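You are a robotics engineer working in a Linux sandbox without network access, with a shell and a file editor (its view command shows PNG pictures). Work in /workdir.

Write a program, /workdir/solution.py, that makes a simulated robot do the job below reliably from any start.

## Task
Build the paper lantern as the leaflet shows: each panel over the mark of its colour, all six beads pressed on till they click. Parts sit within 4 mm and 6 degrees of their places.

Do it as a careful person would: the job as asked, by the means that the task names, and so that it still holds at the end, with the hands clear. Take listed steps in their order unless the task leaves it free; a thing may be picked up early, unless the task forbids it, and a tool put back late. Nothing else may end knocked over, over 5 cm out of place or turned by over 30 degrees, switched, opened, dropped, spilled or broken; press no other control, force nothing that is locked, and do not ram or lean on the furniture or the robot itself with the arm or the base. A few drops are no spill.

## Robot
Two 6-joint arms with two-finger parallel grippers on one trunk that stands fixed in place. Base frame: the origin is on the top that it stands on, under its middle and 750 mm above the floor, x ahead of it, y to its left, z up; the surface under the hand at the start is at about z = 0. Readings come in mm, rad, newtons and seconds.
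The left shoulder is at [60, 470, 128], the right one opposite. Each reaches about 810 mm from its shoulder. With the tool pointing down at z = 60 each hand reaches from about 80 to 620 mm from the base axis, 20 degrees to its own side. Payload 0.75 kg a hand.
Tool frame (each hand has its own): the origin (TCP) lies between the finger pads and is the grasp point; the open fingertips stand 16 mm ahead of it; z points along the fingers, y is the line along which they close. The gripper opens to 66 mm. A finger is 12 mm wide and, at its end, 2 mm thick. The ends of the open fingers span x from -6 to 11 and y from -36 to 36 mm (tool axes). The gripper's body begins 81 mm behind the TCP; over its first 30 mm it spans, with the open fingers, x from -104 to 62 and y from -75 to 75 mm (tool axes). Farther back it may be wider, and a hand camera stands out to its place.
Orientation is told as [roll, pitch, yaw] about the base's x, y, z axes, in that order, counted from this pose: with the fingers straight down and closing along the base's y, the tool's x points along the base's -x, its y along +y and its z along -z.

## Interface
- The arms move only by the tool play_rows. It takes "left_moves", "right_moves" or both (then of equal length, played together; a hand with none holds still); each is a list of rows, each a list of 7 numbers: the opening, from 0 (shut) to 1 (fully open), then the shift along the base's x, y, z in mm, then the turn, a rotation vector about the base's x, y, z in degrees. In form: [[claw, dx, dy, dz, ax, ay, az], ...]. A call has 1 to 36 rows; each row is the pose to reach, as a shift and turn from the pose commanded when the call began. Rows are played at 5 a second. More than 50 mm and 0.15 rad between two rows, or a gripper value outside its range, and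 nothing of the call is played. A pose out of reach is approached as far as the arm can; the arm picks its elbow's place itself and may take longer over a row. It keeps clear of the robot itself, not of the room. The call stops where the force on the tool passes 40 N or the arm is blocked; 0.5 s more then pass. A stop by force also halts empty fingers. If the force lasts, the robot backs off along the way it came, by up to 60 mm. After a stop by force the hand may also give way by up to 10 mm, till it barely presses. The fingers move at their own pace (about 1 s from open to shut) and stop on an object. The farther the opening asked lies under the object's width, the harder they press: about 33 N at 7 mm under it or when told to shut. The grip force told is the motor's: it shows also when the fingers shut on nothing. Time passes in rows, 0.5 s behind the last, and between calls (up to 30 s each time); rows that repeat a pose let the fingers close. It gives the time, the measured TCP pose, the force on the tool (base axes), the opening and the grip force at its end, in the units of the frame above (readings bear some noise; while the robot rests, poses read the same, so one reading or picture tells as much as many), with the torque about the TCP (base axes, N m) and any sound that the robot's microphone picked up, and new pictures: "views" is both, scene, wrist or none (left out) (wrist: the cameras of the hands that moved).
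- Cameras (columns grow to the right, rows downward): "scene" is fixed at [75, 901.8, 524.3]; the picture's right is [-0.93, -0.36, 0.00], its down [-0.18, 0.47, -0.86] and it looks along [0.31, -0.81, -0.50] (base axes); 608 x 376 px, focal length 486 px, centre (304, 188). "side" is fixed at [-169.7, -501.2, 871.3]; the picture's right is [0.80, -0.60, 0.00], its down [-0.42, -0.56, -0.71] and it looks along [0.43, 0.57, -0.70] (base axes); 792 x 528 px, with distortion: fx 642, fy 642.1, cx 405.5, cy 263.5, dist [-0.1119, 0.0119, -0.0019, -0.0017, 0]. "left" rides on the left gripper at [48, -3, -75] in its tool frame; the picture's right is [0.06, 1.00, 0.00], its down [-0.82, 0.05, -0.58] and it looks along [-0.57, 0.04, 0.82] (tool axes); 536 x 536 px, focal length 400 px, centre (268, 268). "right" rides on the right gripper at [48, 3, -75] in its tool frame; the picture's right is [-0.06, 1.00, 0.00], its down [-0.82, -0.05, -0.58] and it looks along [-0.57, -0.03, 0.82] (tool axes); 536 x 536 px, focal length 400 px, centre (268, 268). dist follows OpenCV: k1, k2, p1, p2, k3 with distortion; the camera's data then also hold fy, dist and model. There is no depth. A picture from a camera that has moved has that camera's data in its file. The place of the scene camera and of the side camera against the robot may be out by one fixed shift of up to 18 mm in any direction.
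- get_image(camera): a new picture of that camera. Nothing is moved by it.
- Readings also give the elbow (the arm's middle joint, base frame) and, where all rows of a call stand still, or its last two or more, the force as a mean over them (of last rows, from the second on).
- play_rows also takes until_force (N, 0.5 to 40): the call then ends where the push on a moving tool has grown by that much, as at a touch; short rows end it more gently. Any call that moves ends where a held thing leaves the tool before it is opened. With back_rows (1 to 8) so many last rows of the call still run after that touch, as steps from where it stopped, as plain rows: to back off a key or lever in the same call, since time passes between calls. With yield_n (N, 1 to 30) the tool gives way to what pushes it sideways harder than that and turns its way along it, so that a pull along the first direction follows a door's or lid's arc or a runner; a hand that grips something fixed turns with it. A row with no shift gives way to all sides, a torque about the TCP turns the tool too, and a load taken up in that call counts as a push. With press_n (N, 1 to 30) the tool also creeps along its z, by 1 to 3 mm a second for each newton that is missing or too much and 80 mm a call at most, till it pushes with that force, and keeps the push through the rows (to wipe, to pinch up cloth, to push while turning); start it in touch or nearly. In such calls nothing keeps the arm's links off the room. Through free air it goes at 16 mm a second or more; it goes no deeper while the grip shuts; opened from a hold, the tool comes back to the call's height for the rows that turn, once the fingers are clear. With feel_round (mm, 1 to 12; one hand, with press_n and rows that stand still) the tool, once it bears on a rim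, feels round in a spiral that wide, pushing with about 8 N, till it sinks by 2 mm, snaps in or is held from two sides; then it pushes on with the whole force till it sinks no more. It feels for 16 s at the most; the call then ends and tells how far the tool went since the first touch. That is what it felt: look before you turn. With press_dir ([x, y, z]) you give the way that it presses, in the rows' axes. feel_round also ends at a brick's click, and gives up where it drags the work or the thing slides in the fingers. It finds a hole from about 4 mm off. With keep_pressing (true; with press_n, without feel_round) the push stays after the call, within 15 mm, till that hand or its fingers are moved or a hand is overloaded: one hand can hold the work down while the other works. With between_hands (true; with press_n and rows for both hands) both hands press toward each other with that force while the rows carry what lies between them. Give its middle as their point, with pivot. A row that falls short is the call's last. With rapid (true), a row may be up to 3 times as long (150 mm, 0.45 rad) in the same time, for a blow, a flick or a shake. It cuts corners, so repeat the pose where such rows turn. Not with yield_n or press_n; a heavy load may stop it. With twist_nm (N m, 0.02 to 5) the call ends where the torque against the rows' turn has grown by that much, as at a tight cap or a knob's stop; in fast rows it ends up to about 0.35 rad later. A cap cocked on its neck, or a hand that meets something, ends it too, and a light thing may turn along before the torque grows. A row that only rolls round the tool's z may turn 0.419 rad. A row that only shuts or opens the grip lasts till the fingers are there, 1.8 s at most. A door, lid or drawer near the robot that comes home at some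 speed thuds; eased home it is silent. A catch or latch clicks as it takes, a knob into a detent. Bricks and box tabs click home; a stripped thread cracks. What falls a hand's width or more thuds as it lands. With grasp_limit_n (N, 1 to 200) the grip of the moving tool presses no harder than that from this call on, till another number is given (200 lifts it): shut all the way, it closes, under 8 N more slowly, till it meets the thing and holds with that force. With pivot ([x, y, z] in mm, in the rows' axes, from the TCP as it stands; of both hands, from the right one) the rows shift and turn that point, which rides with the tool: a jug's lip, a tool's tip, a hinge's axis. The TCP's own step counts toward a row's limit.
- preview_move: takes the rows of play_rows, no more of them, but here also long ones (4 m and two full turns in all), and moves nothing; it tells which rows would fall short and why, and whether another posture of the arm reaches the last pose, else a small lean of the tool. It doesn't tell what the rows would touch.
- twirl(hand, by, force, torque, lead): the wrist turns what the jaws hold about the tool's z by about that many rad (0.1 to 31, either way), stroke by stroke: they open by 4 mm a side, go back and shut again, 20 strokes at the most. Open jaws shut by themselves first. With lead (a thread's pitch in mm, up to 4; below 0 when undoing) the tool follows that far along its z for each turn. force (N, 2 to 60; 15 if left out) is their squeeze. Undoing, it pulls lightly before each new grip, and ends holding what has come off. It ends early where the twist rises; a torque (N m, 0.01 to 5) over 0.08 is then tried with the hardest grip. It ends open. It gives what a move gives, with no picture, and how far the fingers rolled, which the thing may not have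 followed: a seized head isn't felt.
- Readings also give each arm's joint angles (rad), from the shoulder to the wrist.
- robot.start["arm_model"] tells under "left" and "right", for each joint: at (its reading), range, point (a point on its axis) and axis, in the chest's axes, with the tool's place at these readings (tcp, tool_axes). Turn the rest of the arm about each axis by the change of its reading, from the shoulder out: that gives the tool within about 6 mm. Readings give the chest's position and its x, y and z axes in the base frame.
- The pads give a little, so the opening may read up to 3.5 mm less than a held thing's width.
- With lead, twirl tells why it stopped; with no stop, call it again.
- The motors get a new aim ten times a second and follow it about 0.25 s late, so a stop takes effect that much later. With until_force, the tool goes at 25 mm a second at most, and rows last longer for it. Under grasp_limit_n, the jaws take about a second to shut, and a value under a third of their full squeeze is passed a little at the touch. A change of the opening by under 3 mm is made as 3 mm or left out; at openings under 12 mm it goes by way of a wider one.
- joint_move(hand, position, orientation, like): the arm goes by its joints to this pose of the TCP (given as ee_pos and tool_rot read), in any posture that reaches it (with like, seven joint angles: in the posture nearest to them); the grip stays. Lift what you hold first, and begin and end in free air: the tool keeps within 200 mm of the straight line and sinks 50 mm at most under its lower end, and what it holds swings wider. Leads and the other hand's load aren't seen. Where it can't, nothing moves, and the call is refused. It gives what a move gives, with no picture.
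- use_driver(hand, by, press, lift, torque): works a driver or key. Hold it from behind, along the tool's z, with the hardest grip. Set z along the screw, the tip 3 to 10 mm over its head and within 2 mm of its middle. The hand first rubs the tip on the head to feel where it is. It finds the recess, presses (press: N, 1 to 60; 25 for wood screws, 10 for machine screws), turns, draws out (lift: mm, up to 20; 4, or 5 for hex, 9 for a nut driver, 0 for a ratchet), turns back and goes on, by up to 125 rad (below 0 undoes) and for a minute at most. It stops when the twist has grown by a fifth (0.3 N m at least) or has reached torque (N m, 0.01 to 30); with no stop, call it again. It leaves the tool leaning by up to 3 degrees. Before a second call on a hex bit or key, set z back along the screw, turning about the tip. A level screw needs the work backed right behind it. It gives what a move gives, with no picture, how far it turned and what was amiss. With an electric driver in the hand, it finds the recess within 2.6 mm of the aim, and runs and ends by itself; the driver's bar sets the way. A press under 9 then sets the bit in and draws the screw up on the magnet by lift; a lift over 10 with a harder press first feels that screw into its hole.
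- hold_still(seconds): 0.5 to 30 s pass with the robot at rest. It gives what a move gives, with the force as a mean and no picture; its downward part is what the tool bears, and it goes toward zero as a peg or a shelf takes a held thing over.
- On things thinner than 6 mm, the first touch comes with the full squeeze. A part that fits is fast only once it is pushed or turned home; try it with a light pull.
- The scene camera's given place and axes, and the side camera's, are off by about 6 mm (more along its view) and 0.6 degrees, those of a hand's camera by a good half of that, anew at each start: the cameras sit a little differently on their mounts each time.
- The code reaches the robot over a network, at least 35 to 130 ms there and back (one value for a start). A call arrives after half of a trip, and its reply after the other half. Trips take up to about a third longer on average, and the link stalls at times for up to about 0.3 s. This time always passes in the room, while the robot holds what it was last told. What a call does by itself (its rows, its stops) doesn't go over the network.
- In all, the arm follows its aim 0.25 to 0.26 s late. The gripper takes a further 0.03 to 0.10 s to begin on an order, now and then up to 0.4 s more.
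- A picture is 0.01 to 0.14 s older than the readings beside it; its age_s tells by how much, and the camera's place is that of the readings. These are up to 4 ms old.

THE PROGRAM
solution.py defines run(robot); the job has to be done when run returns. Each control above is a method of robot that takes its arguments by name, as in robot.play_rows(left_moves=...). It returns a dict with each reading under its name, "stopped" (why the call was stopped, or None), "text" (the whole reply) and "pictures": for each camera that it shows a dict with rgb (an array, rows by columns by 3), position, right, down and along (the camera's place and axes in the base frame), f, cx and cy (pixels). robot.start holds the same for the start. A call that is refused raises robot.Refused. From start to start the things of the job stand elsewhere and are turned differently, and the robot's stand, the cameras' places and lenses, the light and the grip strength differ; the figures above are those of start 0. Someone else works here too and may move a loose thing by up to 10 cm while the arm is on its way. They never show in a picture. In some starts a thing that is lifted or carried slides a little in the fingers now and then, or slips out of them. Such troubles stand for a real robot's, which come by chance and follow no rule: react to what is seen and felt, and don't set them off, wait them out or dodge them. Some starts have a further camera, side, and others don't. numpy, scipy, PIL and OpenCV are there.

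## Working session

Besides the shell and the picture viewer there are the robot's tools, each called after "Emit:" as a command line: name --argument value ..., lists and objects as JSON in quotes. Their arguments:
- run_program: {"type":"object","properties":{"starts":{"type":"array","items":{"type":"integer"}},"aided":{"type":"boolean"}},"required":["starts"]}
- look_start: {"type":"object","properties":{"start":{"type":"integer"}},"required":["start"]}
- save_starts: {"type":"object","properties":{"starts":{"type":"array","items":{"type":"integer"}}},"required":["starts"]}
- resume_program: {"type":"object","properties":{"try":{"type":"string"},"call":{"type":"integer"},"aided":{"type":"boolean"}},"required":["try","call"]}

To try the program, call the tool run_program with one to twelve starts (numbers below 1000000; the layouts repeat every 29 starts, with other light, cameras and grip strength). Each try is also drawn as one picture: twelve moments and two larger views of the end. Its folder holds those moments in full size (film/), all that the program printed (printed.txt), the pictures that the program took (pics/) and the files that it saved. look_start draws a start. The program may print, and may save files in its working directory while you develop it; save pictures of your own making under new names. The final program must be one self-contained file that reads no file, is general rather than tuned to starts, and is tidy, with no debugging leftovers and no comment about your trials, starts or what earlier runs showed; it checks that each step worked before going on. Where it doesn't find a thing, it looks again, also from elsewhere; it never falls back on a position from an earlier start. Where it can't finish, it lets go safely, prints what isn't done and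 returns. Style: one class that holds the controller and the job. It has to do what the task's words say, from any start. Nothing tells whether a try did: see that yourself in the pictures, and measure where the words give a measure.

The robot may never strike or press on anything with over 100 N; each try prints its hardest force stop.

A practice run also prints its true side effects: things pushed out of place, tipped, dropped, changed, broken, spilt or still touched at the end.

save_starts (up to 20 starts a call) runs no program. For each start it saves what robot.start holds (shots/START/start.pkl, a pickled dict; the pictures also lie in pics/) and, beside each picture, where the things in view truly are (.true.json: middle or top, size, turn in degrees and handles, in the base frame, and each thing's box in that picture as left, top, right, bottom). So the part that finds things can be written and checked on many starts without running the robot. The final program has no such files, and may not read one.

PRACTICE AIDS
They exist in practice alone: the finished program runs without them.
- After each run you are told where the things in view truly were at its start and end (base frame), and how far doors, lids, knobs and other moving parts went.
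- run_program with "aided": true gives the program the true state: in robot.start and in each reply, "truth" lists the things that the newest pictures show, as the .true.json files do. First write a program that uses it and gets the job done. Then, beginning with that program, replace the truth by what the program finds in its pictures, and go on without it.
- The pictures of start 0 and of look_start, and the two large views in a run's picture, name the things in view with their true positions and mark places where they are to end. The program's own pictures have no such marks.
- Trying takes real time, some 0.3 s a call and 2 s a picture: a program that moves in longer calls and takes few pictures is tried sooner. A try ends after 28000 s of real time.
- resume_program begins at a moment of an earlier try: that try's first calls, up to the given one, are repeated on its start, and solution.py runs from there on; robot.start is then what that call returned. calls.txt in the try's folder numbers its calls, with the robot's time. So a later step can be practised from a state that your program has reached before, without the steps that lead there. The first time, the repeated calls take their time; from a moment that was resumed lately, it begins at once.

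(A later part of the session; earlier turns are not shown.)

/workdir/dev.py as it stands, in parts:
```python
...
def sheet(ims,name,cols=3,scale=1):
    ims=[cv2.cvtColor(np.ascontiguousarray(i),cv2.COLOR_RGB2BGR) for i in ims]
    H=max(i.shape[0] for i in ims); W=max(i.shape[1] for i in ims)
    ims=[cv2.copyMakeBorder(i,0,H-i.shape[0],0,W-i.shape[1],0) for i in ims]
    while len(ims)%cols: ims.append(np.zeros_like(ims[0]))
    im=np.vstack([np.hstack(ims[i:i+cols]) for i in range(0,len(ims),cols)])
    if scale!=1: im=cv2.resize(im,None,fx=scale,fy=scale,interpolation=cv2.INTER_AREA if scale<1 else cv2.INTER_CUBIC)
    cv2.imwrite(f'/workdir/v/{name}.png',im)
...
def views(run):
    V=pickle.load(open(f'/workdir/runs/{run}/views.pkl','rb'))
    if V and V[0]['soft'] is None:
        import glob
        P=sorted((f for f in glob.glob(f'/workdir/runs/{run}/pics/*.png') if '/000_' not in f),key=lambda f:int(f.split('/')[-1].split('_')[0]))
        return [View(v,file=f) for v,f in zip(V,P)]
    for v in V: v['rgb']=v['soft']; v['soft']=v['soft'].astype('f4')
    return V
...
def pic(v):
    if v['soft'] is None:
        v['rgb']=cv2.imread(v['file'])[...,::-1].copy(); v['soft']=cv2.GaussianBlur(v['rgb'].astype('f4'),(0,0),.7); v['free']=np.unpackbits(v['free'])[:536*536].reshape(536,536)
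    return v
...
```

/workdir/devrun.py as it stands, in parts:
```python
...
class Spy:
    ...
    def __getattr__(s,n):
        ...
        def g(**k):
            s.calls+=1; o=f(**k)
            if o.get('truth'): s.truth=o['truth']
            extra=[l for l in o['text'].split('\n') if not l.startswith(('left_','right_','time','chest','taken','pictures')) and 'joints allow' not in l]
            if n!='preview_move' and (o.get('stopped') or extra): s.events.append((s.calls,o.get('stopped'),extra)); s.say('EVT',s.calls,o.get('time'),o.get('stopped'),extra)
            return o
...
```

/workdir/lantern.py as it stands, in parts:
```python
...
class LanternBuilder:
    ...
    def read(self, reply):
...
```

```bash
cd /workdir; ls -d runs/02[7-9]*; grep -h "TROUBLE\|EVT\|CHECK" runs/027*/dbg.txt runs/028*/dbg.txt | cut -c1-200
```

```text
runs/027_start1
runs/027_start2
[0 t0 v0] CHECKPOINT s00
[54 t98 v18] CHECKPOINT s01
[68 t124 v20] CHECKPOINT s02
[82 t151 v22] CHECKPOINT s03
[97 t180 v24] CHECKPOINT s04
[114 t212 v26] CHECKPOINT s05
[128 t240 v28] CHECKPOINT s06
[161 t303 v38] CHECKPOINT s07
[208 t404 v54] CHECKPOINT s08
EVT 211 None None ['every row is in reach']
EVT 214 None None ['every row is in reach']
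EVT 217 None None ['every row is in reach']
EVT 218 None None ['every row is in reach']
EVT 235 452.4 None ['heard: snap']
[238 t457 v59] CHECKPOINT s09
EVT 239 None None ['every row is in reach']
EVT 242 None None ['every row is in reach']
EVT 245 None None ["left hand would fall short: row 5, 6, 7, 8, 9, 10, 11, 12, 13, 14, 17, 18 (row 5: the arm would meet the robot's body; short by 3.0 mm and 0.105 rad; another posture of the arm rea
EVT 246 None None ["left hand would fall short: row 5, 6, 7, 8, 9, 10, 11, 12, 13, 14, 17, 18 (row 5: the arm would meet the robot's body; short by 3.0 mm and 0.105 rad; another posture of the arm rea
EVT 247 None None ["left hand would fall short: row 5, 6, 7, 8, 9, 10, 11, 12, 13, 14, 17, 18 (row 5: the arm would meet the robot's body; short by 3.0 mm and 0.105 rad; another posture of the arm rea
EVT 248 None None ["left hand would fall short: row 22 (row 22: the arm would meet the robot's body; short by 23.0 mm and 0.0 rad; no clear posture reaches the last pose from here)"]
EVT 249 None None ["left hand would fall short: row 15, 16, 17 (row 15: the arm would meet the robot's body; short by 2.0 mm and 0.07 rad; no clear posture reaches the last pose from here)"]
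EVT 250 None None ['every row is in reach']
EVT 253 None None ["left hand would fall short: row 5, 6 (row 5: the arm would meet the robot's body; short by 25.0 mm and 0.0 rad; no clear posture reaches the last pose from here; it does with the t
EVT 254 None None ["left hand would fall short: row 6, 7 (row 6: the arm would meet the robot's body; short by 23.0 mm and 0.0 rad; no clear posture reaches the last pose from here; it does with the t
EVT 255 None None ["left hand would fall short: row 4, 5 (row 4: the arm would meet the robot's body; short by 21.0 mm and 0.0 rad; no clear posture reaches the last pose from here; it does with the t
EVT 256 None None ["left hand would fall short: row 5 (row 5: the arm would meet the robot's body; short by 23.0 mm and 0.0 rad; no clear posture reaches the last pose from here; it does with the tool
EVT 257 None None ["left hand would fall short: row 4 (row 4: the arm would meet the robot's body; short by 8.0 mm and 0.0 rad; no clear posture reaches the last pose from here; it does with the tool 
EVT 258 None None ["left hand would fall short: row 4 (row 4: the arm would meet the robot's body; short by 6.0 mm and 0.0 rad; no clear posture reaches the last pose from here; it does with the tool 
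EVT 259 None None ["left hand would fall short: row 3, 4 (row 3: the arm would meet the robot's body; short by 12.0 mm and 0.0 rad; no clear posture reaches the last pose from here; it does with the t
EVT 260 None None ["left hand would fall short: row 4 (row 4: the arm would meet the robot's body; short by 16.0 mm and 0.0 rad; no clear posture reaches the last pose from here; it does with the tool
EVT 261 None None ["left hand would fall short: row 4, 5 (row 4: the arm would meet the robot's body; short by 23.0 mm and 0.0 rad; no clear posture reaches the last pose from here; it does with the t
EVT 262 None None ["left hand would fall short: row 6, 7 (row 6: the arm would meet the robot's body; short by 22.0 mm and 0.0 rad; no clear posture reaches the last pose from here; it does with the t
EVT 263 None None ["left hand would fall short: row 7, 8 (row 7: the arm would meet the robot's body; short by 21.0 mm and 0.0 rad; no clear posture reaches the last pose from here; it does with the t
EVT 264 None None ["left hand would fall short: row 6, 7 (row 6: the arm would meet the robot's body; short by 16.0 mm and 0.0 rad; no clear posture reaches the last pose from here; it does with the t
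EVT 265 None None ["left hand would fall short: row 8, 9 (row 8: the arm would meet the robot's body; short by 18.0 mm and 0.0 rad; no clear posture reaches the last pose from here; it does with the t
EVT 266 None None ["left hand would fall short: row 9, 10 (row 9: the arm would meet the robot's body; short by 6.0 mm and 0.0 rad; no clear posture reaches the last pose from here; it does with the t
EVT 267 None None ["left hand would fall short: row 5, 6 (row 5: the arm would meet the robot's body; short by 18.0 mm and 0.0 rad; no clear posture reaches the last pose from here; it does with the t
EVT 268 None None ["left hand would fall short: row 4, 5 (row 4: the arm would meet the robot's body; short by 26.0 mm and 0.0 rad; no clear posture reaches the last pose from here; it does with the t
EVT 269 None None ["left hand would fall short: row 8, 9 (row 8: the arm would meet the robot's body; short by 22.0 mm and 0.0 rad; no clear posture reaches the last pose from here; it does with the t
EVT 270 None None ["left hand would fall short: row 7, 8 (row 7: the arm would meet the robot's body; short by 21.0 mm and 0.0 rad; no clear posture reaches the last pose from here; it does with the t
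EVT 271 None None ["left hand would fall short: row 5, 6 (row 5: the arm would meet the robot's body; short by 23.0 mm and 0.0 rad; no clear posture reaches the last pose from here; it does with the t
EVT 272 None None ["left hand would fall short: row 11 (row 11: the arm would meet the robot's body; short by 14.0 mm and 0.0 rad; no clear posture reaches the last pose from here; it does with the to
EVT 273 None None ["left hand would fall short: row 3, 4, 5, 6 (row 3: the arm would meet the robot's body; short by 1.0 mm and 0.157 rad; no clear posture reaches the last pose from here)"]
EVT 274 None None ["left hand would fall short: row 6, 7 (row 6: the arm would meet the robot's body; short by 7.0 mm and 0.0 rad; no clear posture reaches the last pose from here; it does with the to
EVT 275 None None ["left hand would fall short: row 6, 7 (row 6: the arm would meet the robot's body; short by 7.0 mm and 0.0 rad; no clear posture reaches the last pose from here; it does with the to
EVT 276 None None ["left hand would fall short: row 3, 4 (row 3: the arm would meet the robot's body; short by 19.0 mm and 0.0 rad; no clear posture reaches the last pose from here; it does with the t
EVT 277 None None ["left hand would fall short: row 8, 9 (row 8: the arm would meet the robot's body; short by 16.0 mm and 0.0 rad; no clear posture reaches the last pose from here; it does with the t
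EVT 278 None None ["left hand would fall short: row 7, 8 (row 7: the arm would meet the robot's body; short by 4.0 mm and 0.0 rad; no clear posture reaches the last pose from here; it does with the to
EVT 279 None None ["left hand would fall short: row 8, 9 (row 8: the arm would meet the robot's body; short by 5.0 mm and 0.0 rad; no clear posture reaches the last pose from here; it does with the to
EVT 280 None None ["left hand would fall short: row 3, 4, 5, 6 (row 3: the arm would meet the robot's body; short by 1.0 mm and 0.087 rad; no clear posture reaches the last pose from here)"]
EVT 281 None None ["left hand would fall short: row 4, 5 (row 4: the arm would meet the robot's body; short by 30.0 mm and 0.0 rad; no clear posture reaches the last pose from here; it does with the t
EVT 282 None None ["left hand would fall short: row 10 (row 10: the arm would meet the robot's body; short by 8.0 mm and 0.0 rad; no clear posture reaches the last pose from here; it does with the too
EVT 283 None None ["left hand would fall short: row 8 (row 8: the arm would meet the robot's body; short by 13.0 mm and 0.0 rad; no clear posture reaches the last pose from here; it does with the tool
EVT 284 None None ['every row is in reach']
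EVT 285 None None ["left hand would fall short: row 5, 6 (row 5: the arm would meet the robot's body; short by 19.0 mm and 0.0 rad; no clear posture reaches the last pose from here; it does with the t
EVT 286 None None ["left hand would fall short: row 7, 8 (row 7: the arm would meet the robot's body; short by 24.0 mm and 0.0 rad; no clear posture reaches the last pose from here; it does with the t
EVT 287 None None ["left hand would fall short: row 4, 5, 6, 7 (row 4: the arm would meet the robot's body; short by 3.0 mm and 0.297 rad; no clear posture reaches the last pose from here; it does wit
EVT 288 None None ["left hand would fall short: row 5, 6, 7, 8 (row 5: the arm would meet the robot's body; short by 2.0 mm and 0.332 rad; no clear posture reaches the last pose from here; it does wit
EVT 289 None None ['left hand would fall short: row 9, 10, 11 (row 9: joint 6 at its end (1 is at the shoulder); short by 1.0 mm and 0.262 rad; another posture of the arm reaches the last pose)']
EVT 290 None None ["left hand would fall short: row 5, 6 (row 5: the arm would meet the robot's body; short by 29.0 mm and 0.017 rad; no clear posture reaches the last pose from here; it does with the
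EVT 291 None None ["left hand would fall short: row 3, 4, 5 (row 3: the arm would meet the robot's body; short by 5.0 mm and 0.192 rad; no clear posture reaches the last pose from here; it does with t
EVT 292 None None ["left hand would fall short: row 6, 7 (row 6: the arm would meet the robot's body; short by 7.0 mm and 0.0 rad; no clear posture reaches the last pose from here; it does with the to
EVT 293 None None ["left hand would fall short: row 5, 6 (row 5: the arm would meet the robot's body; short by 5.0 mm and 0.0 rad; no clear posture reaches the last pose from here; it does with the to
EVT 294 None None ["left hand would fall short: row 6, 7 (row 6: the arm would meet the robot's body; short by 7.0 mm and 0.0 rad; no clear posture reaches the last pose from here; it does with the to
EVT 295 None None ["left hand would fall short: row 5 (row 5: the arm would meet the robot's body; short by 13.0 mm and 0.0 rad; no clear posture reaches the last pose from here; it does with the tool
EVT 296 None None ['every row is in reach']
EVT 297 None None ['every row is in reach']
EVT 298 None None ["left hand would fall short: row 7 (row 7: the arm would meet the robot's body; short by 20.0 mm and 0.0 rad; no clear posture reaches the last pose from here; it does with the tool
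EVT 299 None None ["left hand would fall short: row 7 (row 7: the arm would meet the robot's body; short by 14.0 mm and 0.0 rad; no clear posture reaches the last pose from here; it does with the tool
EVT 300 None None ["left hand would fall short: row 8, 9 (row 8: the arm would meet the robot's body; short by 9.0 mm and 0.0 rad; no clear posture reaches the last pose from here; it does with the to
EVT 301 None None ['every row is in reach']
EVT 302 None None ["left hand would fall short: row 7 (row 7: the arm would meet the robot's body; short by 13.0 mm and 0.0 rad; no clear posture reaches the last pose from here; it does with the tool
EVT 303 None None ["left hand would fall short: row 7 (row 7: the arm would meet the robot's body; short by 20.0 mm and 0.0 rad; no clear posture reaches the last pose from here; it does with the tool
EVT 304 None None ["left hand would fall short: row 6 (row 6: the arm would meet the robot's body; short by 5.0 mm and 0.0 rad; no clear posture reaches the last pose from here; it does with the tool 
EVT 305 None None ["left hand would fall short: row 4, 5 (row 4: the arm would meet the robot's body; short by 11.0 mm and 0.0 rad; no clear posture reaches the last pose from here; it does with the t
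EVT 306 None None ['every row is in reach']
EVT 307 None None ['every row is in reach']
EVT 314 None None ['every row is in reach']
EVT 322 506.3 None ['heard: snap']
[325 t511 v64] CHECKPOINT s10
EVT 328 None None ['every row is in reach']
EVT 331 None None ['every row is in reach']
EVT 334 None None ['every row is in reach']
EVT 335 None None ['every row is in reach']
EVT 336 None None ['every row is in reach']
EVT 337 None None ["left hand would fall short: row 6 (row 6: the arm would meet the robot's body; short by 9.0 mm and 0.0 rad; no clear posture reaches the last pose from here; it does with the tool 
EVT 338 None None ["left hand would fall short: row 5 (row 5: the arm would meet the robot's body; short by 7.0 mm and 0.0 rad; no clear posture reaches the last pose from here; it does with the tool 
EVT 339 None None ["left hand would fall short: row 6 (row 6: the arm would meet the robot's body; short by 6.0 mm and 0.0 rad; no clear posture reaches the last pose from here; it does with the tool 
EVT 340 None None ["left hand would fall short: row 4 (row 4: the arm would meet the robot's body; short by 6.0 mm and 0.0 rad; no clear posture reaches the last pose from here; it does with the tool 
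EVT 341 None None ['every row is in reach']
EVT 342 None None ['every row is in reach']
EVT 359 559.4 None ['heard: snap']
[362 t564 v69] CHECKPOINT s11
EVT 382 608.9 None ['heard: snap']
[385 t613 v74] CHECKPOINT s12
EVT 386 None None ['every row is in reach']
EVT 389 None None ['every row is in reach']
EVT 392 None None ["left hand would fall short: row 11, 12, 13, 14, 15, 16, 17, 18, 19, 20 (row 11: the arm would meet the robot's body; short by 0.0 mm and 0.07 rad; no clear posture reaches the last
EVT 393 None None ["left hand would fall short: row 11, 12, 13, 14, 15, 16, 17, 18, 19, 20 (row 11: the arm would meet the robot's body; short by 0.0 mm and 0.07 rad; no clear posture reaches the last
EVT 394 None None ["left hand would fall short: row 11, 12, 13, 14, 15, 16, 17, 18, 19, 20 (row 11: the arm would meet the robot's body; short by 0.0 mm and 0.07 rad; no clear posture reaches the last
EVT 395 None None ["left hand would fall short: row 22 (row 22: the arm would meet the robot's body; short by 26.0 mm and 0.0 rad; no clear posture reaches the last pose from here)"]
EVT 396 None None ["left hand would fall short: row 12, 13, 14, 15, 16 (row 12: the arm would meet the robot's body; short by 1.0 mm and 0.087 rad; no clear posture reaches the last pose from here)"]
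EVT 397 None None ['every row is in reach']
EVT 400 None None ["left hand would fall short: row 3, 4 (row 3: the arm would meet the robot's body; short by 31.0 mm and 0.0 rad; no clear posture reaches the last pose from here; it does with the t
EVT 401 None None ["left hand would fall short: row 3, 4 (row 3: the arm would meet the robot's body; short by 23.0 mm and 0.0 rad; no clear posture reaches the last pose from here; it does with the t
EVT 402 None None ["left hand would fall short: row 2, 3, 4, 5 (row 2: the arm would meet the robot's body; short by 1.0 mm and 0.122 rad; no clear posture reaches the last pose from here; it does wit
EVT 403 None None ["left hand would fall short: row 4 (row 4: the arm would meet the robot's body; short by 16.0 mm and 0.0 rad; no clear posture reaches the last pose from here; it does with the tool
EVT 404 None None ["left hand would fall short: row 4 (row 4: the arm would meet the robot's body; short by 7.0 mm and 0.0 rad; no clear posture reaches the last pose from here; it does with the tool 
EVT 405 None None ["left hand would fall short: row 5 (row 5: the arm would meet the robot's body; short by 11.0 mm and 0.0 rad; no clear posture reaches the last pose from here; it does with the tool
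EVT 406 None None ["left hand would fall short: row 4, 5 (row 4: the arm would meet the robot's body; short by 11.0 mm and 0.0 rad; no clear posture reaches the last pose from here; it does with the t
EVT 407 None None ["left hand would fall short: row 5, 6 (row 5: the arm would meet the robot's body; short by 27.0 mm and 0.0 rad; no clear posture reaches the last pose from here; it does with the t
EVT 408 None None ["left hand would fall short: row 5, 6, 7 (row 5: the arm would meet the robot's body; short by 1.0 mm and 0.192 rad; no clear posture reaches the last pose from here; it does with t
EVT 409 None None ["left hand would fall short: row 4, 5, 6, 7, 8, 9 (row 4: the arm would meet the robot's body; short by 0.0 mm and 0.105 rad; no clear posture reaches the last pose from here; it do
EVT 410 None None ["left hand would fall short: row 5, 6, 7, 8, 9, 10 (row 5: the arm would meet the robot's body; short by 1.0 mm and 0.401 rad; no clear posture reaches the last pose from here; it d
EVT 411 None None ["left hand would fall short: row 4, 5, 6, 7 (row 4: the arm would meet the robot's body; short by 0.0 mm and 0.087 rad; no clear posture reaches the last pose from here; it does wit
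EVT 412 None None ["left hand would fall short: row 2, 3, 4, 5 (row 2: the arm would meet the robot's body; short by 1.0 mm and 0.262 rad; no clear posture reaches the last pose from here; it does wit
EVT 413 None None ["left hand would fall short: row 2, 3, 4, 5, 6, 7 (row 2: the arm would meet the robot's body; short by 1.0 mm and 0.209 rad; no clear posture reaches the last pose from here; it do
EVT 414 None None ["left hand would fall short: row 5, 6, 7, 8, 9 (row 5: the arm would meet the robot's body; short by 1.0 mm and 0.297 rad; no clear posture reaches the last pose from here; it does 
EVT 415 None None ["left hand would fall short: row 2, 3, 4, 5, 6 (row 2: the arm would meet the robot's body; short by 1.0 mm and 0.279 rad; no clear posture reaches the last pose from here; it does 
EVT 416 None None ["left hand would fall short: row 2, 3, 4, 5, 6, 7, 8 (row 2: the arm would meet the robot's body; short by 1.0 mm and 0.157 rad; no clear posture reaches the last pose from here; it
EVT 417 None None ["left hand would fall short: row 5, 6, 7, 8 (row 5: the arm would meet the robot's body; short by 1.0 mm and 0.367 rad; no clear posture reaches the last pose from here; it does wit
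EVT 418 None None ["left hand would fall short: row 2, 3, 4, 5, 6 (row 2: the arm would meet the robot's body; short by 1.0 mm and 0.192 rad; no clear posture reaches the last pose from here; it does 
EVT 419 None None ["left hand would fall short: row 5, 6, 7, 8, 9, 10, 11 (row 5: the arm would meet the robot's body; short by 1.0 mm and 0.314 rad; no clear posture reaches the last pose from here; 
EVT 420 None None ["left hand would fall short: row 1, 2, 3, 4 (row 1: the arm would meet the robot's body; short by 4.0 mm and 0.087 rad; no clear posture reaches the last pose from here; it does wit
EVT 421 None None ["left hand would fall short: row 8, 9 (row 8: the arm would meet the robot's body; short by 25.0 mm and 0.0 rad; no clear posture reaches the last pose from here; it does with the t
EVT 422 None None ["left hand would fall short: row 3, 4, 5, 6 (row 3: the arm would meet the robot's body; short by 1.0 mm and 0.14 rad; no clear posture reaches the last pose from here)"]
EVT 423 None None ["left hand would fall short: row 2, 3, 4, 5 (row 2: the arm would meet the robot's body; short by 5.0 mm and 0.279 rad; no clear posture reaches the last pose from here; it does wit
EVT 424 None None ["left hand would fall short: row 5, 6, 7, 8, 9 (row 5: the arm would meet the robot's body; short by 1.0 mm and 0.314 rad; no clear posture reaches the last pose from here; it does 
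EVT 425 None None ["left hand would fall short: row 9, 10 (row 9: the arm would meet the robot's body; short by 12.0 mm and 0.0 rad; no clear posture reaches the last pose from here; it does with the 
EVT 426 None None ["left hand would fall short: row 6, 7 (row 6: the arm would meet the robot's body; short by 12.0 mm and 0.0 rad; no clear posture reaches the last pose from here; it does with the t
EVT 427 None None ["left hand would fall short: row 4, 5, 6 (row 4: the arm would meet the robot's body; short by 2.0 mm and 0.297 rad; no clear posture reaches the last pose from here; it does with t
EVT 428 None None ["left hand would fall short: row 6, 7 (row 6: the arm would meet the robot's body; short by 5.0 mm and 0.0 rad; no clear posture reaches the last pose from here; it does with the to
EVT 429 None None ["left hand would fall short: row 11 (row 11: the arm would meet the robot's body; short by 13.0 mm and 0.0 rad; no clear posture reaches the last pose from here; it does with the to
EVT 430 None None ["left hand would fall short: row 8 (row 8: the arm would meet the robot's body; short by 14.0 mm and 0.0 rad; no clear posture reaches the last pose from here; it does with the tool
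EVT 431 None None ["left hand would fall short: row 2, 3, 4, 5, 6 (row 2: the arm would meet the robot's body; short by 2.0 mm and 0.297 rad; no clear posture reaches the last pose from here; it does 
EVT 432 None None ['every row is in reach']
EVT 433 None None ["left hand would fall short: row 4, 5, 6, 7, 8 (row 4: the arm would meet the robot's body; short by 1.0 mm and 0.209 rad; no clear posture reaches the last pose from here)"]
EVT 434 None None ["left hand would fall short: row 4, 5, 6, 7 (row 4: the arm would meet the robot's body; short by 3.0 mm and 0.314 rad; no clear posture reaches the last pose from here)"]
EVT 435 None None ['left hand would fall short: row 9, 10, 11 (row 9: joint 6 at its end (1 is at the shoulder); short by 1.0 mm and 0.244 rad; another posture of the arm reaches the last pose)']
EVT 436 None None ["left hand would fall short: row 1, 2, 3, 4, 5 (row 1: the arm would meet the robot's body; short by 2.0 mm and 0.052 rad; no clear posture reaches the last pose from here; it does 
EVT 437 None None ["left hand would fall short: row 4, 5, 6, 7, 8 (row 4: the arm would meet the robot's body; short by 1.0 mm and 0.175 rad; no clear posture reaches the last pose from here)"]
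EVT 438 None None ["left hand would fall short: row 2, 3, 4, 5, 6 (row 2: the arm would meet the robot's body; short by 3.0 mm and 0.279 rad; no clear posture reaches the last pose from here; it does 
EVT 439 None None ["left hand would fall short: row 3, 4 (row 3: the arm would meet the robot's body; short by 29.0 mm and 0.0 rad; no clear posture reaches the last pose from here)"]
EVT 440 None None ["left hand would fall short: row 3, 4 (row 3: the arm would meet the robot's body; short by 17.0 mm and 0.0 rad; no clear posture reaches the last pose from here; it does with the t
EVT 441 None None ["left hand would fall short: row 3 (row 3: the arm would meet the robot's body; short by 14.0 mm and 0.0 rad; no clear posture reaches the last pose from here; it does with the tool
EVT 442 None None ['every row is in reach']
EVT 443 None None ['every row is in reach']
EVT 444 None None ["left hand would fall short: row 5, 6, 7, 8, 9 (row 5: the arm would meet the robot's body; short by 3.0 mm and 0.367 rad; no clear posture reaches the last pose from here)"]
EVT 445 None None ["left hand would fall short: row 9, 10 (row 9: the arm would meet the robot's body; short by 16.0 mm and 0.0 rad; no clear posture reaches the last pose from here; it does with the 
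EVT 446 None None ["left hand would fall short: row 7 (row 7: the arm would meet the robot's body; short by 15.0 mm and 0.0 rad; no clear posture reaches the last pose from here; it does with the tool
EVT 447 None None ["left hand would fall short: row 10 (row 10: the arm would meet the robot's body; short by 16.0 mm and 0.0 rad; no clear posture reaches the last pose from here; it does with the to
EVT 448 None None ['every row is in reach']
EVT 449 None None ["left hand would fall short: row 3, 4 (row 3: the arm would meet the robot's body; short by 19.0 mm and 0.0 rad; no clear posture reaches the last pose from here)"]
EVT 450 None None ["left hand would fall short: row 2, 3, 4, 5 (row 2: the arm would meet the robot's body; short by 5.0 mm and 0.175 rad; no clear posture reaches the last pose from here)"]
EVT 451 None None ["left hand would fall short: row 3 (row 3: the arm would meet the robot's body; short by 15.0 mm and 0.0 rad; no clear posture reaches the last pose from here; it does with the tool
EVT 452 None None ['every row is in reach']
EVT 453 None None ['every row is in reach']
EVT 462 None None ['every row is in reach']
EVT 475 672.7 None ['heard: snap']
[478 t677 v79] CHECKPOINT s13
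EVT 481 None None ['every row is in reach']
EVT 484 None None ['every row is in reach']
[486 t692 v82] TROUBLE the bead is not where it was take_upright:1447 < set_bead:1518 < build:1663
[486 t692 v82] CHECKPOINT t486
EVT 488 None None ['every row is in reach']
EVT 492 None None ['every row is in reach']
EVT 505 None None ['every row is in reach']
EVT 508 None None ['every row is in reach']
EVT 511 None None ['every row is in reach']
EVT 512 None None ['every row is in reach']
EVT 513 None None ['every row is in reach']
EVT 514 None None ["left hand would fall short: row 5 (row 5: the arm would meet the robot's body; short by 20.0 mm and 0.0 rad; no clear posture reaches the last pose from here; it does with the tool
EVT 515 None None ["left hand would fall short: row 6 (row 6: the arm would meet the robot's body; short by 18.0 mm and 0.0 rad; no clear posture reaches the last pose from here; it does with the tool
EVT 516 None None ["left hand would fall short: row 4 (row 4: the arm would meet the robot's body; short by 19.0 mm and 0.017 rad; no clear posture reaches the last pose from here; it does with the to
EVT 517 None None ['every row is in reach']
EVT 518 None None ['every row is in reach']
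EVT 526 None None ['every row is in reach']
EVT 539 770.6 None ['heard: snap']
[541 t774 v93] CHECKPOINT s14
[571 t842 v97] CHECKPOINT s15
[602 t916 v101] CHECKPOINT s16
[631 t981 v105] CHECKPOINT s17
[660 t1050 v109] CHECKPOINT s18
[690 t1120 v113] CHECKPOINT s19
[722 t1191 v117] CHECKPOINT s20
[724 t1198 v117] CHECKPOINT end
[0 t0 v0] CHECKPOINT s00
[50 t87 v18] CHECKPOINT s01
[66 t115 v20] CHECKPOINT s02
[82 t144 v22] CHECKPOINT s03
[100 t175 v24] CHECKPOINT s04
[116 t205 v26] CHECKPOINT s05
[134 t238 v28] CHECKPOINT s06
EVT 145 None None ['every row is in reach']
EVT 148 None None ['every row is in reach']
EVT 149 257.6 None ["left hand out of reach, approached as far as the arm can: row 17 (row 17: the arm would meet the robot's body; short by 4.0 mm and 0.0 rad)"]
[149 t258 v34] TROUBLE stopped on the way (None) travel:929 < look_at:1007 < <genexpr>:1024 < see:1024 < identify:1204 < take_upright:1446 < set_candle:1490 < build:1663
[149 t258 v34] CHECKPOINT t149
EVT 151 None None ['every row is in reach']
EVT 155 None None ['every row is in reach']
EVT 166 None None ['every row is in reach']
EVT 169 None None ['every row is in reach']
EVT 172 None None ['every row is in reach']
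[174 t292 v43] TROUBLE the candle is not where it was take_upright:1447 < set_candle:1490 < build:1663
[174 t292 v43] CHECKPOINT t174
EVT 176 None None ['every row is in reach']
EVT 180 None None ['every row is in reach']
EVT 191 None None ['every row is in reach']
EVT 194 None None ['every row is in reach']
EVT 197 None None ['every row is in reach']
[199 t330 v52] TROUBLE the candle is not where it was take_upright:1447 < set_candle:1490 < build:1663
[199 t330 v52] CHECKPOINT t199
EVT 201 None None ['every row is in reach']
EVT 205 None None ['every row is in reach']
EVT 216 None None ['every row is in reach']
EVT 219 None None ['every row is in reach']
EVT 222 None None ['every row is in reach']
EVT 226 None None ["left hand would fall short: row 3, 4, 5, 6, 7, 8 (row 3: the arm would meet the robot's body; short by 8.0 mm and 0.279 rad; another posture of the arm reaches the last pose)"]
EVT 227 None None ['every row is in reach']
EVT 228 None None ['every row is in reach']
EVT 229 None None ['every row is in reach']
EVT 230 None None ["left hand would fall short: row 2, 3, 4, 5, 6, 7, 8, 9, 10, 11 (row 2: the arm would meet the robot's body; short by 8.0 mm and 0.192 rad; another posture of the arm reaches the la
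EVT 231 None None ['every row is in reach']
EVT 232 None None ["left hand would fall short: row 5, 6, 7, 8, 9 (row 5: the arm would meet the robot's body; short by 4.0 mm and 0.209 rad; another posture of the arm reaches the last pose)"]
EVT 233 None None ['left hand would fall short: row 10, 11, 12 (row 10: joint 6 at its end (1 is at the shoulder); short by 2.0 mm and 0.995 rad; another posture of the arm reaches the last pose)']
EVT 234 None None ['every row is in reach']
EVT 235 None None ['left hand would fall short: row 10, 11, 12, 13 (row 10: joint 6 at its end (1 is at the shoulder); short by 2.0 mm and 1.431 rad; another posture of the arm reaches the last pose)'
EVT 236 None None ['every row is in reach']
EVT 237 None None ['every row is in reach']
EVT 238 None None ['every row is in reach']
EVT 239 None None ['every row is in reach']
EVT 240 None None ['every row is in reach']
EVT 247 None None ['every row is in reach']
[257 t410 v63] CHECKPOINT s07
[306 t508 v79] CHECKPOINT s08
EVT 313 None None ['every row is in reach']
EVT 327 551.8 None ['heard: snap']
[330 t556 v84] CHECKPOINT s09
EVT 331 None None ['every row is in reach']
EVT 334 None None ['every row is in reach']
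EVT 337 None None ['every row is in reach']
EVT 340 None None ['every row is in reach']
EVT 341 None None ['every row is in reach']
EVT 342 None None ['every row is in reach']
EVT 361 607.6 None ['heard: snap']
[364 t612 v89] CHECKPOINT s10
[399 t675 v96] TROUBLE the bead does not go on put:1372 < set_bead:1520 < build:1663
[399 t675 v96] CHECKPOINT t399
EVT 400 None None ['every row is in reach']
[426 t712 v102] TROUBLE the bead does not go on put:1372 < set_bead:1520 < build:1663
[426 t712 v102] CHECKPOINT t426
EVT 427 None None ['every row is in reach']
[451 t746 v108] TROUBLE the bead does not go on put:1372 < set_bead:1520 < build:1663
[451 t746 v108] CHECKPOINT t451
EVT 452 None None ['every row is in reach']
[476 t780 v114] TROUBLE the bead does not go on put:1372 < set_bead:1520 < build:1663
[476 t780 v114] CHECKPOINT t476
[478 t785 v114] CHECKPOINT endgrep: runs/028*/dbg.txt: No such file or directory
```

```bash
cd /workdir
python3 - <<'E'
s=open('devrun.py').read()
s=s.replace("if o.get('stopped') or extra:","if n!='preview_move' and (o.get('stopped') or extra):")
open('devrun.py','w').write(s)
E
grep -v "EVT.*None None" runs/027_start2/dbg.txt | awk -F'[][ ]' '$2>=257 && $2<=375 || /^EVT/' | grep -v "fit panel" | cut -c1-125
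```

```text
EVT 149 257.6 None ["left hand out of reach, approached as far as the arm can: row 17 (row 17: the arm would meet the robot's
[257 t410 v63] CHECKPOINT s07
[279 t456 v73] plan left roof [ 187. -151.    7.] score 6.4 lean 20 cpu 0.2
[279 t456 v73] plan right roof [ 187. -151.    7.] score -1.1 lean 40 cpu 1.4
[281 t463 v74]   fit roof 1 share 0.76 good 188 [-0.2 -0.2 -0.1] [ 2.5 -1.2  0. ]
[285 t470 v74]   settle 1.28 in 4
[286 t471 v74]   slide lag [-0.5  1.3  1.3] [-2.7, 10.4, 0.2] open 47.5
[287 t473 v74]   grip left 0 -> 24.8 33.4
[294 t485 v77]   fit base 1 share 0.00 good 0 [0. 0. 0.] [0. 0. 0.]
[294 t485 v77]   fit base 1 share 0.66 good 344 [-0.  -0.  -0.8] [-1.8 -1.2  0. ]
[294 t485 v77]   fit base 1 share 0.67 good 337 [ 0.  -0.  -0.8] [-1.9 -1.3  0.2]
[294 t485 v77]   hold roof 3 share 0.57 good 498 [-0.5 -0.4 -0.6] [ 0.3  0.7 -0.7] open 24.8
[297 t491 v77]   settle 0.64 in 3
[298 t492 v77]   slide lag [-0.4  0.4 -0.5] [0.1, 0.4, 0.7] open 24.8
[299 t493 v77]   slide lag [ 0.6 -0.9  2.6] [0.3, -1.2, 5.9] open 24.8
[300 t496 v77]   grip left 48.0 -> 47.7 0.0
[306 t508 v79]   fit roof 2 share 0.71 good 405 [ 0.1 -0.  -0.9] [-2.3 -1.   0.5]
[306 t508 v79] CHECKPOINT s08
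[312 t523 v82] identify bead True [276.  342.6   7.7] tilt 0
[313 t523 v82] plan left bead [276. 343.   8.] score -1.8 lean 0 cpu 2.2
[315 t531 v83]   fit bead 1 share 0.61 good 36 [-0.2 -0.5 -0. ] [ 0.2 -0.2 -0.1]
[316 t533 v83]   settle 0.53 in 1
[317 t534 v83]   slide lag [ 0.7 -0.3  0.3] [-1.4, 0.0, 2.3] open 29.6
[318 t536 v83]   grip left 0 -> 16.8 33.3
[321 t542 v84]   fit roof 1 share 0.55 good 59 [-0.   0.  -0.1] [-0.3 -0.1 -0. ]
[321 t542 v84]   hold bead 1 share 0.55 good 19 [-0.5  1.  -0. ] [ 1.1 -0.9 -0.9] open 16.8
[324 t547 v84]   settle 0.61 in 3
[325 t549 v84]   slide lag [-1.6 -0.4 -0.9] [4.4, -8.7, 1.7] open 16.8
[326 t550 v84]   slide lag [-1.2 -0.1  2.8] [-1.3, 3.1, 7.5] open 16.8
EVT 327 551.8 None ['heard: snap']
[328 t553 v84]   push 14 [-42.5 -68.    8.5] [1.4, -0.7, 0.1] open 16.8
[329 t555 v84]   grip left 30.0 -> 29.6 0.1
[330 t556 v84] CHECKPOINT s09
[339 t572 v87] identify bead True [214.9 328.8   7.4] tilt 0
[341 t572 v87] plan left bead [215. 329.   7.] score -2.0 lean 0 cpu 1.8
[344 t579 v88]   fit bead 1 share 0.49 good 29 [-0.2 -0.3 -0. ] [ 0.2 -0.2 -0.1]
[345 t581 v88]   settle 0.77 in 1
[346 t582 v88]   slide lag [-0.8  0.5 -0. ] [-0.1, 1.0, 2.3] open 29.6
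[347 t584 v88]   grip left 0 -> 15.8 32.4
[350 t590 v89]   fit roof 1 share 0.52 good 51 [ 0.  -0.  -0.1] [-0.4 -0.4  0.3]
[350 t590 v89]   hold bead 1 share 0.81 good 27 [-0.4  0.3  0.1] [-1.3 -0.8 -0.4] open 15.8
[354 t596 v89]   settle 0.48 in 4
[355 t598 v89]   slide lag [ 0.  -0.3  0. ] [5.6, -7.2, 2.4] open 15.8
[356 t599 v89]   slide lag [ 0.  -0.1  2.1] [5.0, -6.4, 1.8] open 15.8
[358 t602 v89]   push 14 [ 38.5 -69.5  10.4] [-4.7, 3.6, -3.7] open 15.5
[360 t606 v89]   push 21 [ 37.8 -69.3   8.8] [-1.9, 3.5, -1.2] open 15.5
EVT 361 607.6 None ['heard: snap']
[362 t609 v89]   push 28 [ 37.4 -69.5   8.6] [0.9, -0.9, -0.8] open 15.5
[363 t611 v89]   grip left 30.0 -> 29.4 0.1
[364 t612 v89] CHECKPOINT s10
[370 t628 v92] identify bead True [314.2 454.6   7.8] tilt 0
[370 t628 v92] plan left bead [314. 455.   8.] score -1.7 lean 0 cpu 1.6
[372 t635 v93]   fit bead 1 share 0.61 good 36 [-0.  -0.3  0. ] [ 0.2 -0.2  0. ]
[375 t640 v93]   settle 0.26 in 3
```

View /workdir/runs/027_start2/film.png

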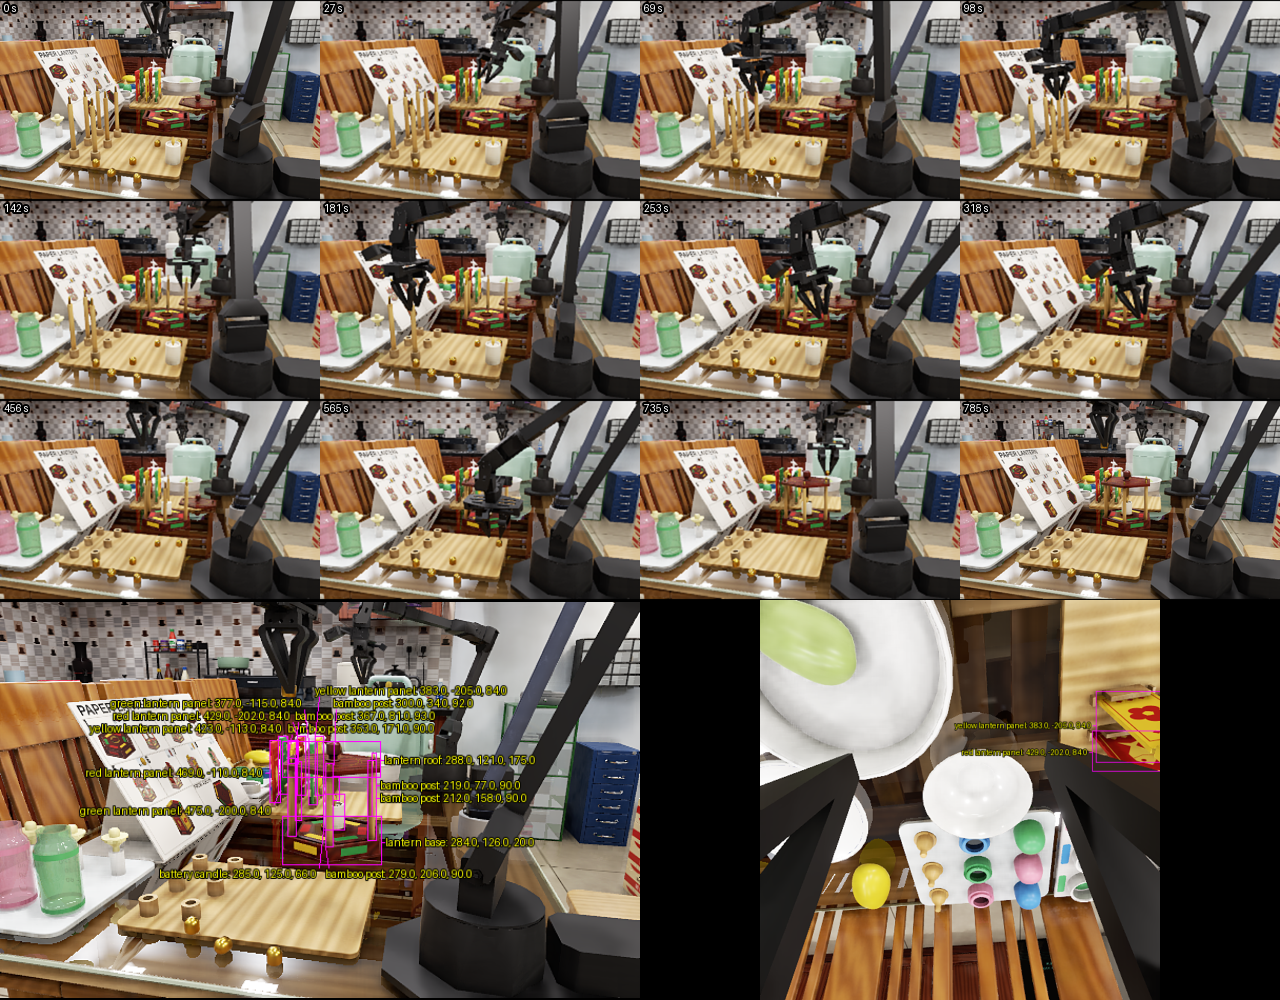

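```bash
cd /workdir; cat > tr.py <<'E'
"""tr.py run [from to]: changes of the true poses along the views"""
from dev import *
V=views(sys.argv[1]); lo,hi=map(int,sys.argv[2:4]) if len(sys.argv)>2 else (0,9999)
seen=[]
for k,v in enumerate(V):
    out=[]
    for t in v['truth'] or []:
        c=np.array(t['centre']); n=t['name'].split()[-1]; key=(n,c,t.get('tilt',0))
        if not any(n==a and np.abs(c-b).max()<1.5 and abs(key[2]-e)<2 for a,b,e in seen):
            seen.append(key)
            if not any(h[0]==n and np.linalg.norm(h[1][:2,3]-c[:2])<25 for h in v['held']) and k>0: out.append(f"{n} {c.astype(int).tolist()} t{key[2]}")
    if out and lo<=v['call']<=hi: print(k,v['call'],v['hand'][0],'; '.join(out))
E
python3 tr.py 027_start2 40 | cut -c1-220; grep -v "EVT.*None None" runs/027_start2/dbg.txt | awk -F'[][ ]' '$2>=376 && $2<=400' | cut -c1-125
```

```text
[376 t641 v93]   slide lag [-1.2 -0.2  0.5] [0.7, -0.4, 1.4] open 29.6
[377 t643 v93]   grip left 0 -> 15.8 33.1
[380 t650 v94]   fit roof 1 share 0.20 good 10 [ 0.   0.  -0.4] [ 2.2 -0.7  0. ]
[380 t650 v94]   hold bead 1 share 0.52 good 18 [-0.   0.6 -0. ] [ 0.7 -0.7  0.4] open 15.8
[383 t655 v94]   settle 0.95 in 3
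[384 t656 v94]   slide lag [ 0.2 -1.9  6.3] [0.5, -1.1, 11.3] open 15.8
[386 t657 v95]   fit roof 1 share 0.18 good 9 [ 0.   0.  -0.1] [ 2.4 -2.6 -0.1]
[386 t657 v95]   hold bead 1 share 0.62 good 20 [-0.7 -0.6  0. ] [ 0.9 -0.3 -1.9] open 15.8
[391 t666 v95]   settle 0.93 in 5
[392 t667 v95]   slide lag [ 1.6 -2.   8.4] [0.9, -3.3, 12.7] open 15.8
[394 t668 v96]   fit roof 1 share 0.12 good 5 [ 0.  0. -0.] [ 1.7 -1.1 -0. ]
[394 t668 v96]   hold bead 1 share 0.55 good 18 [0.7 0.  0.2] [-0.8  0.3  1.7] open 15.8
[396 t672 v96]   settle 0.29 in 2
[397 t673 v96]   slide lag [ 0.2 -1.4  6.3] [1.5, -3.9, 12.8] open 15.8
[399 t675 v96] TROUBLE the bead does not go on put:1372 < set_bead:1520 < build:1663
[399 t675 v96] CHECKPOINT t399Traceback (most recent call last):
  File "/workdir/tr.py", line 3, in <module>
    V=views(sys.argv[1]); lo,hi=map(int,sys.argv[2:4]) if len(sys.argv)>2 else (0,9999)
                          ^^^^^
ValueError: not enough values to unpack (expected 2, got 1)
```

```bash
cd /workdir; python3 tr.py 027_start2 40 480 | cut -c1-220; python3 - <<'E'
from dev import *
V=views('027_start2')
sheet([pic(V[k])['rgb'] for k in (78,84,89,94,95,97)],'a',3,0.8)
E
```

```text
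18 52 l post [295, 47, 90] t0
20 68 l post [360, 96, 90] t0
22 84 l post [220, 80, 90] t0
24 102 l post [351, 177, 90] t0
26 118 l post [211, 161, 90] t0
28 136 l post [276, 210, 90] t0
63 260 r candle [286, 128, 66] t0
77 304 l roof [286, 129, 174] t0
84 333 l bead [294, 48, 170] t1
89 366 l base [284, 126, 20] t0; post [279, 206, 90] t2; post [353, 171, 90] t2; post [368, 82, 95] t7; post [212, 159, 90] t2; post [219, 77, 90] t2; post [301, 35, 95] t6; candle [285, 125, 66] t0; roof [288, 122, 176]
96 402 l post [301, 35, 93] t6
100 416 l post [368, 82, 93] t7; bead [294, 41, 172] t6
113 472 l post [299, 34, 93] t6
```

View /workdir/v/a.png

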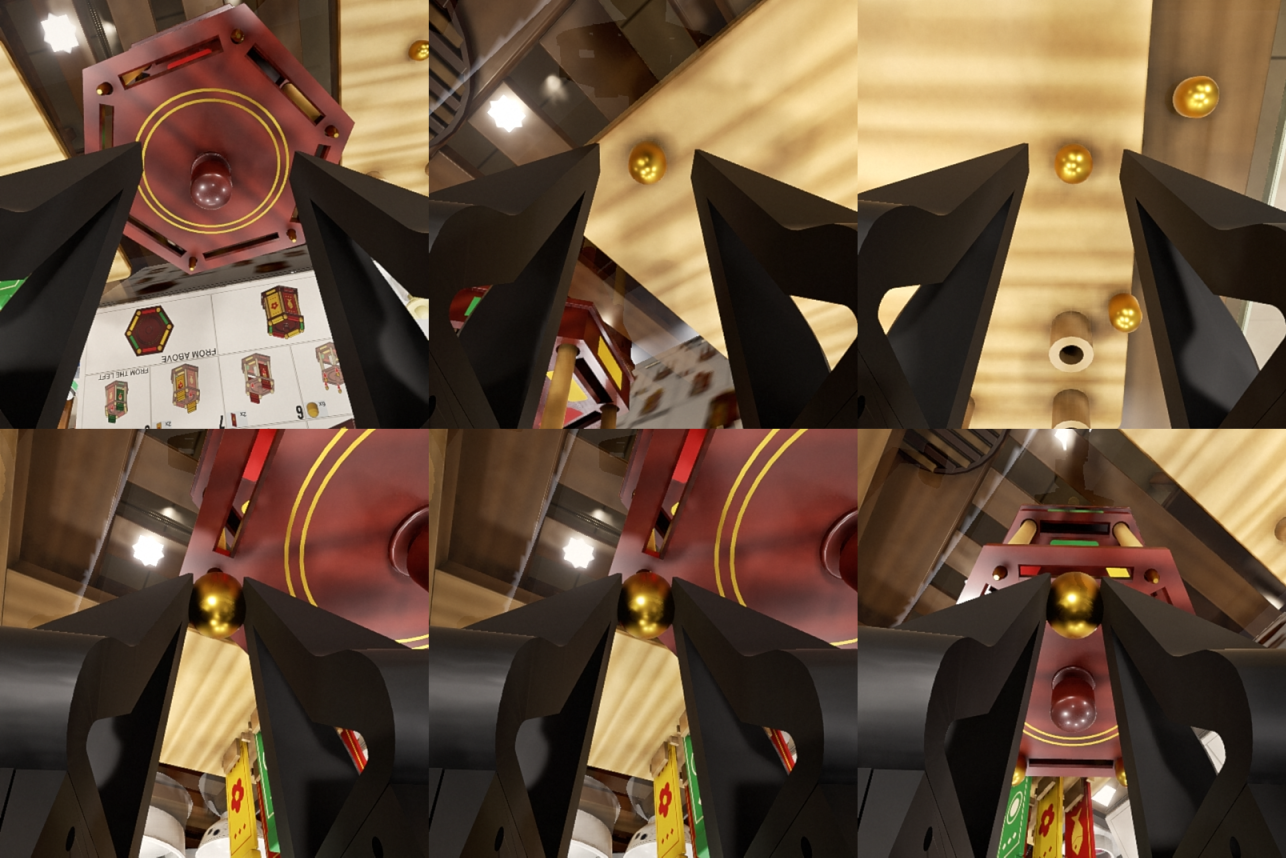

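```bash
cd /workdir; sed -n '354,366p' runs/027_start2/calls.txt | cut -c1-160; cat > solution.py <<'E'
import numpy as np
def show(tag,o):
    T=o.get('truth') or []
    print(tag,o['left_ee_pos'],o['left_tool_rot'],o['left_ft_force'],o['left_opening'],[(t['name'][-4:],t['centre'],t.get('tilt')) for t in T if 'roof' in t['name'] or 'base' in t['name'] or ('post' in t['name'] and t['centre'][0]>340 and t['centre'][1]<120)],file=open('dbg.txt','a'))
def run(robot):
    show('start',robot.start); show('pic',robot.get_image(camera='scene')); robot.get_image(camera='left')
    o=robot.play_rows(left_moves=[[30/66,0,0,0,0,0,0]]*3,views='both'); show('open',o)
    for k in range(5):
        o=robot.play_rows(left_moves=[[30/66,0,0,11,0,0,0]],views='both'); show('up',o)
E
```

```text
354 596.1 s play_rows
355 597.5 s play_rows
356 598.7 s play_rows
357 600.7 s play_rows
358 602.1 s play_rows
359 604.1 s play_rows
360 605.6 s play_rows
361 607.6 s play_rows
362 609.2 s play_rows
363 610.6 s play_rows
364 612.4 s play_rows
365 616.9 s play_rows
366 617.0 s get_image
```

Emit:
resume_program --try "027_start2" --call 362 --aided true

```text
start 2: the program crashed; ended at 609 s after 1 calls; force stops 0; side effects: pl bead3 is still touched; picture: runs/028_start2/film.png
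truly, at the start (base frame, mm): lantern base middle [285.0, 129.0, 20.0], turned -83.0 degrees; bamboo post middle [470.0, 455.0, 90.0], turned -90.0 degrees; bamboo post middle [470.0, 380.0, 90.0], turned -90.0 degrees; bamboo post middle [470.0, 305.0, 90.0], turned -90.0 degrees; bamboo post middle [410.0, 455.0, 90.0], turned -90.0 degrees; bamboo post middle [410.0, 380.0, 90.0], turned -90.0 degrees; bamboo post middle [410.0, 305.0, 90.0], turned -90.0 degrees; battery candle middle [215.0, 424.0, 42.0], turned 81.0 degrees; lantern roof middle [184.0, -151.0, 30.0], turned -151.0 degrees; red lantern panel middle [469.0, -110.0, 84.0], turned -87.0 degrees; yellow lantern panel middle [423.0, -113.0, 84.0], turned -87.0 degrees; green lantern panel middle [377.0, -115.0, 84.0], turned -87.0 degrees; red lantern panel middle [429.0, -202.0, 84.0], turned -87.0 degrees; yellow lantern panel middle [383.0, -205.0, 84.0], turned -87.0 degrees; green lantern panel middle [475.0, -200.0, 84.0], turned -87.0 degrees; gold bead middle [272.0, 344.0, 18.0], turned -105.0 degrees
truly, at the end (base frame, mm): lantern base middle [285.0, 129.0, 20.0], turned -83.0 degrees; bamboo post middle [276.0, 210.0, 90.0], turned -142.0 degrees; bamboo post middle [351.0, 177.0, 90.0], turned -127.0 degrees; bamboo post middle [359.0, 95.0, 91.0], turned -129.0 degrees; bamboo post middle [210.0, 161.0, 90.0], turned -157.0 degrees; bamboo post middle [219.0, 80.0, 90.0], turned -144.0 degrees; bamboo post middle [294.0, 47.0, 90.0], turned -143.0 degrees; battery candle middle [286.0, 128.0, 66.0], turned -47.0 degrees; lantern roof middle [284.0, 128.0, 175.0], turned -144.0 degrees; red lantern panel middle [469.0, -110.0, 84.0], turned -87.0 degrees; yellow lantern panel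 middle [423.0, -113.0, 84.0], turned -87.0 degrees; green lantern panel middle [377.0, -115.0, 84.0], turned -87.0 degrees; red lantern panel middle [429.0, -202.0, 84.0], turned -87.0 degrees; yellow lantern panel middle [383.0, -205.0, 84.0], turned -87.0 degrees; green lantern panel middle [475.0, -200.0, 84.0], turned -87.0 degrees; gold bead middle [292.0, 46.0, 170.0], turned -121.0 degrees
Traceback (most recent call last):
  File "solution.py", line 6, in run
    show('start',robot.start); show('pic',robot.get_image(camera='scene')); robot.get_image(camera='left')
                               ~~~~^^^^^^^^^^^^^^^^^^^^^^^^^^^^^^^^^^^^^^^
  File "solution.py", line 4, in show
    print(tag,o['left_ee_pos'],o['left_tool_rot'],o['left_ft_force'],o['left_opening'],[(t['name'][-4:],t['centre'],t.get('tilt')) for t in T if 'roof' in t['name'] or 'base' in t['name'] or ('post' in t['name'] and t['centre'][0]>340 and t['centre'][1]<120)],file=open('dbg.txt','a'))
              ~^^^^^^^^^^^^^^^
KeyError: 'left_ee_pos'
```

```bash
cd /workdir; cat runs/028*/dbg.txt | cut -c1-260
```

```text
start [358.3, 99.7, 179.9] [-0.004, 0.023, -0.923] [0.4, -0.9, 0.4] 15.5 [('base', [285.0, 129.0, 20.0], 0), ('post', [359.0, 95.0, 91.0], 1), ('roof', [284.0, 128.0, 175.0], 0)]
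```

```bash
cd /workdir; sed -i "s/show('pic',robot.get_image(camera='scene')); //" solution.py
```

```text
(no output)
```

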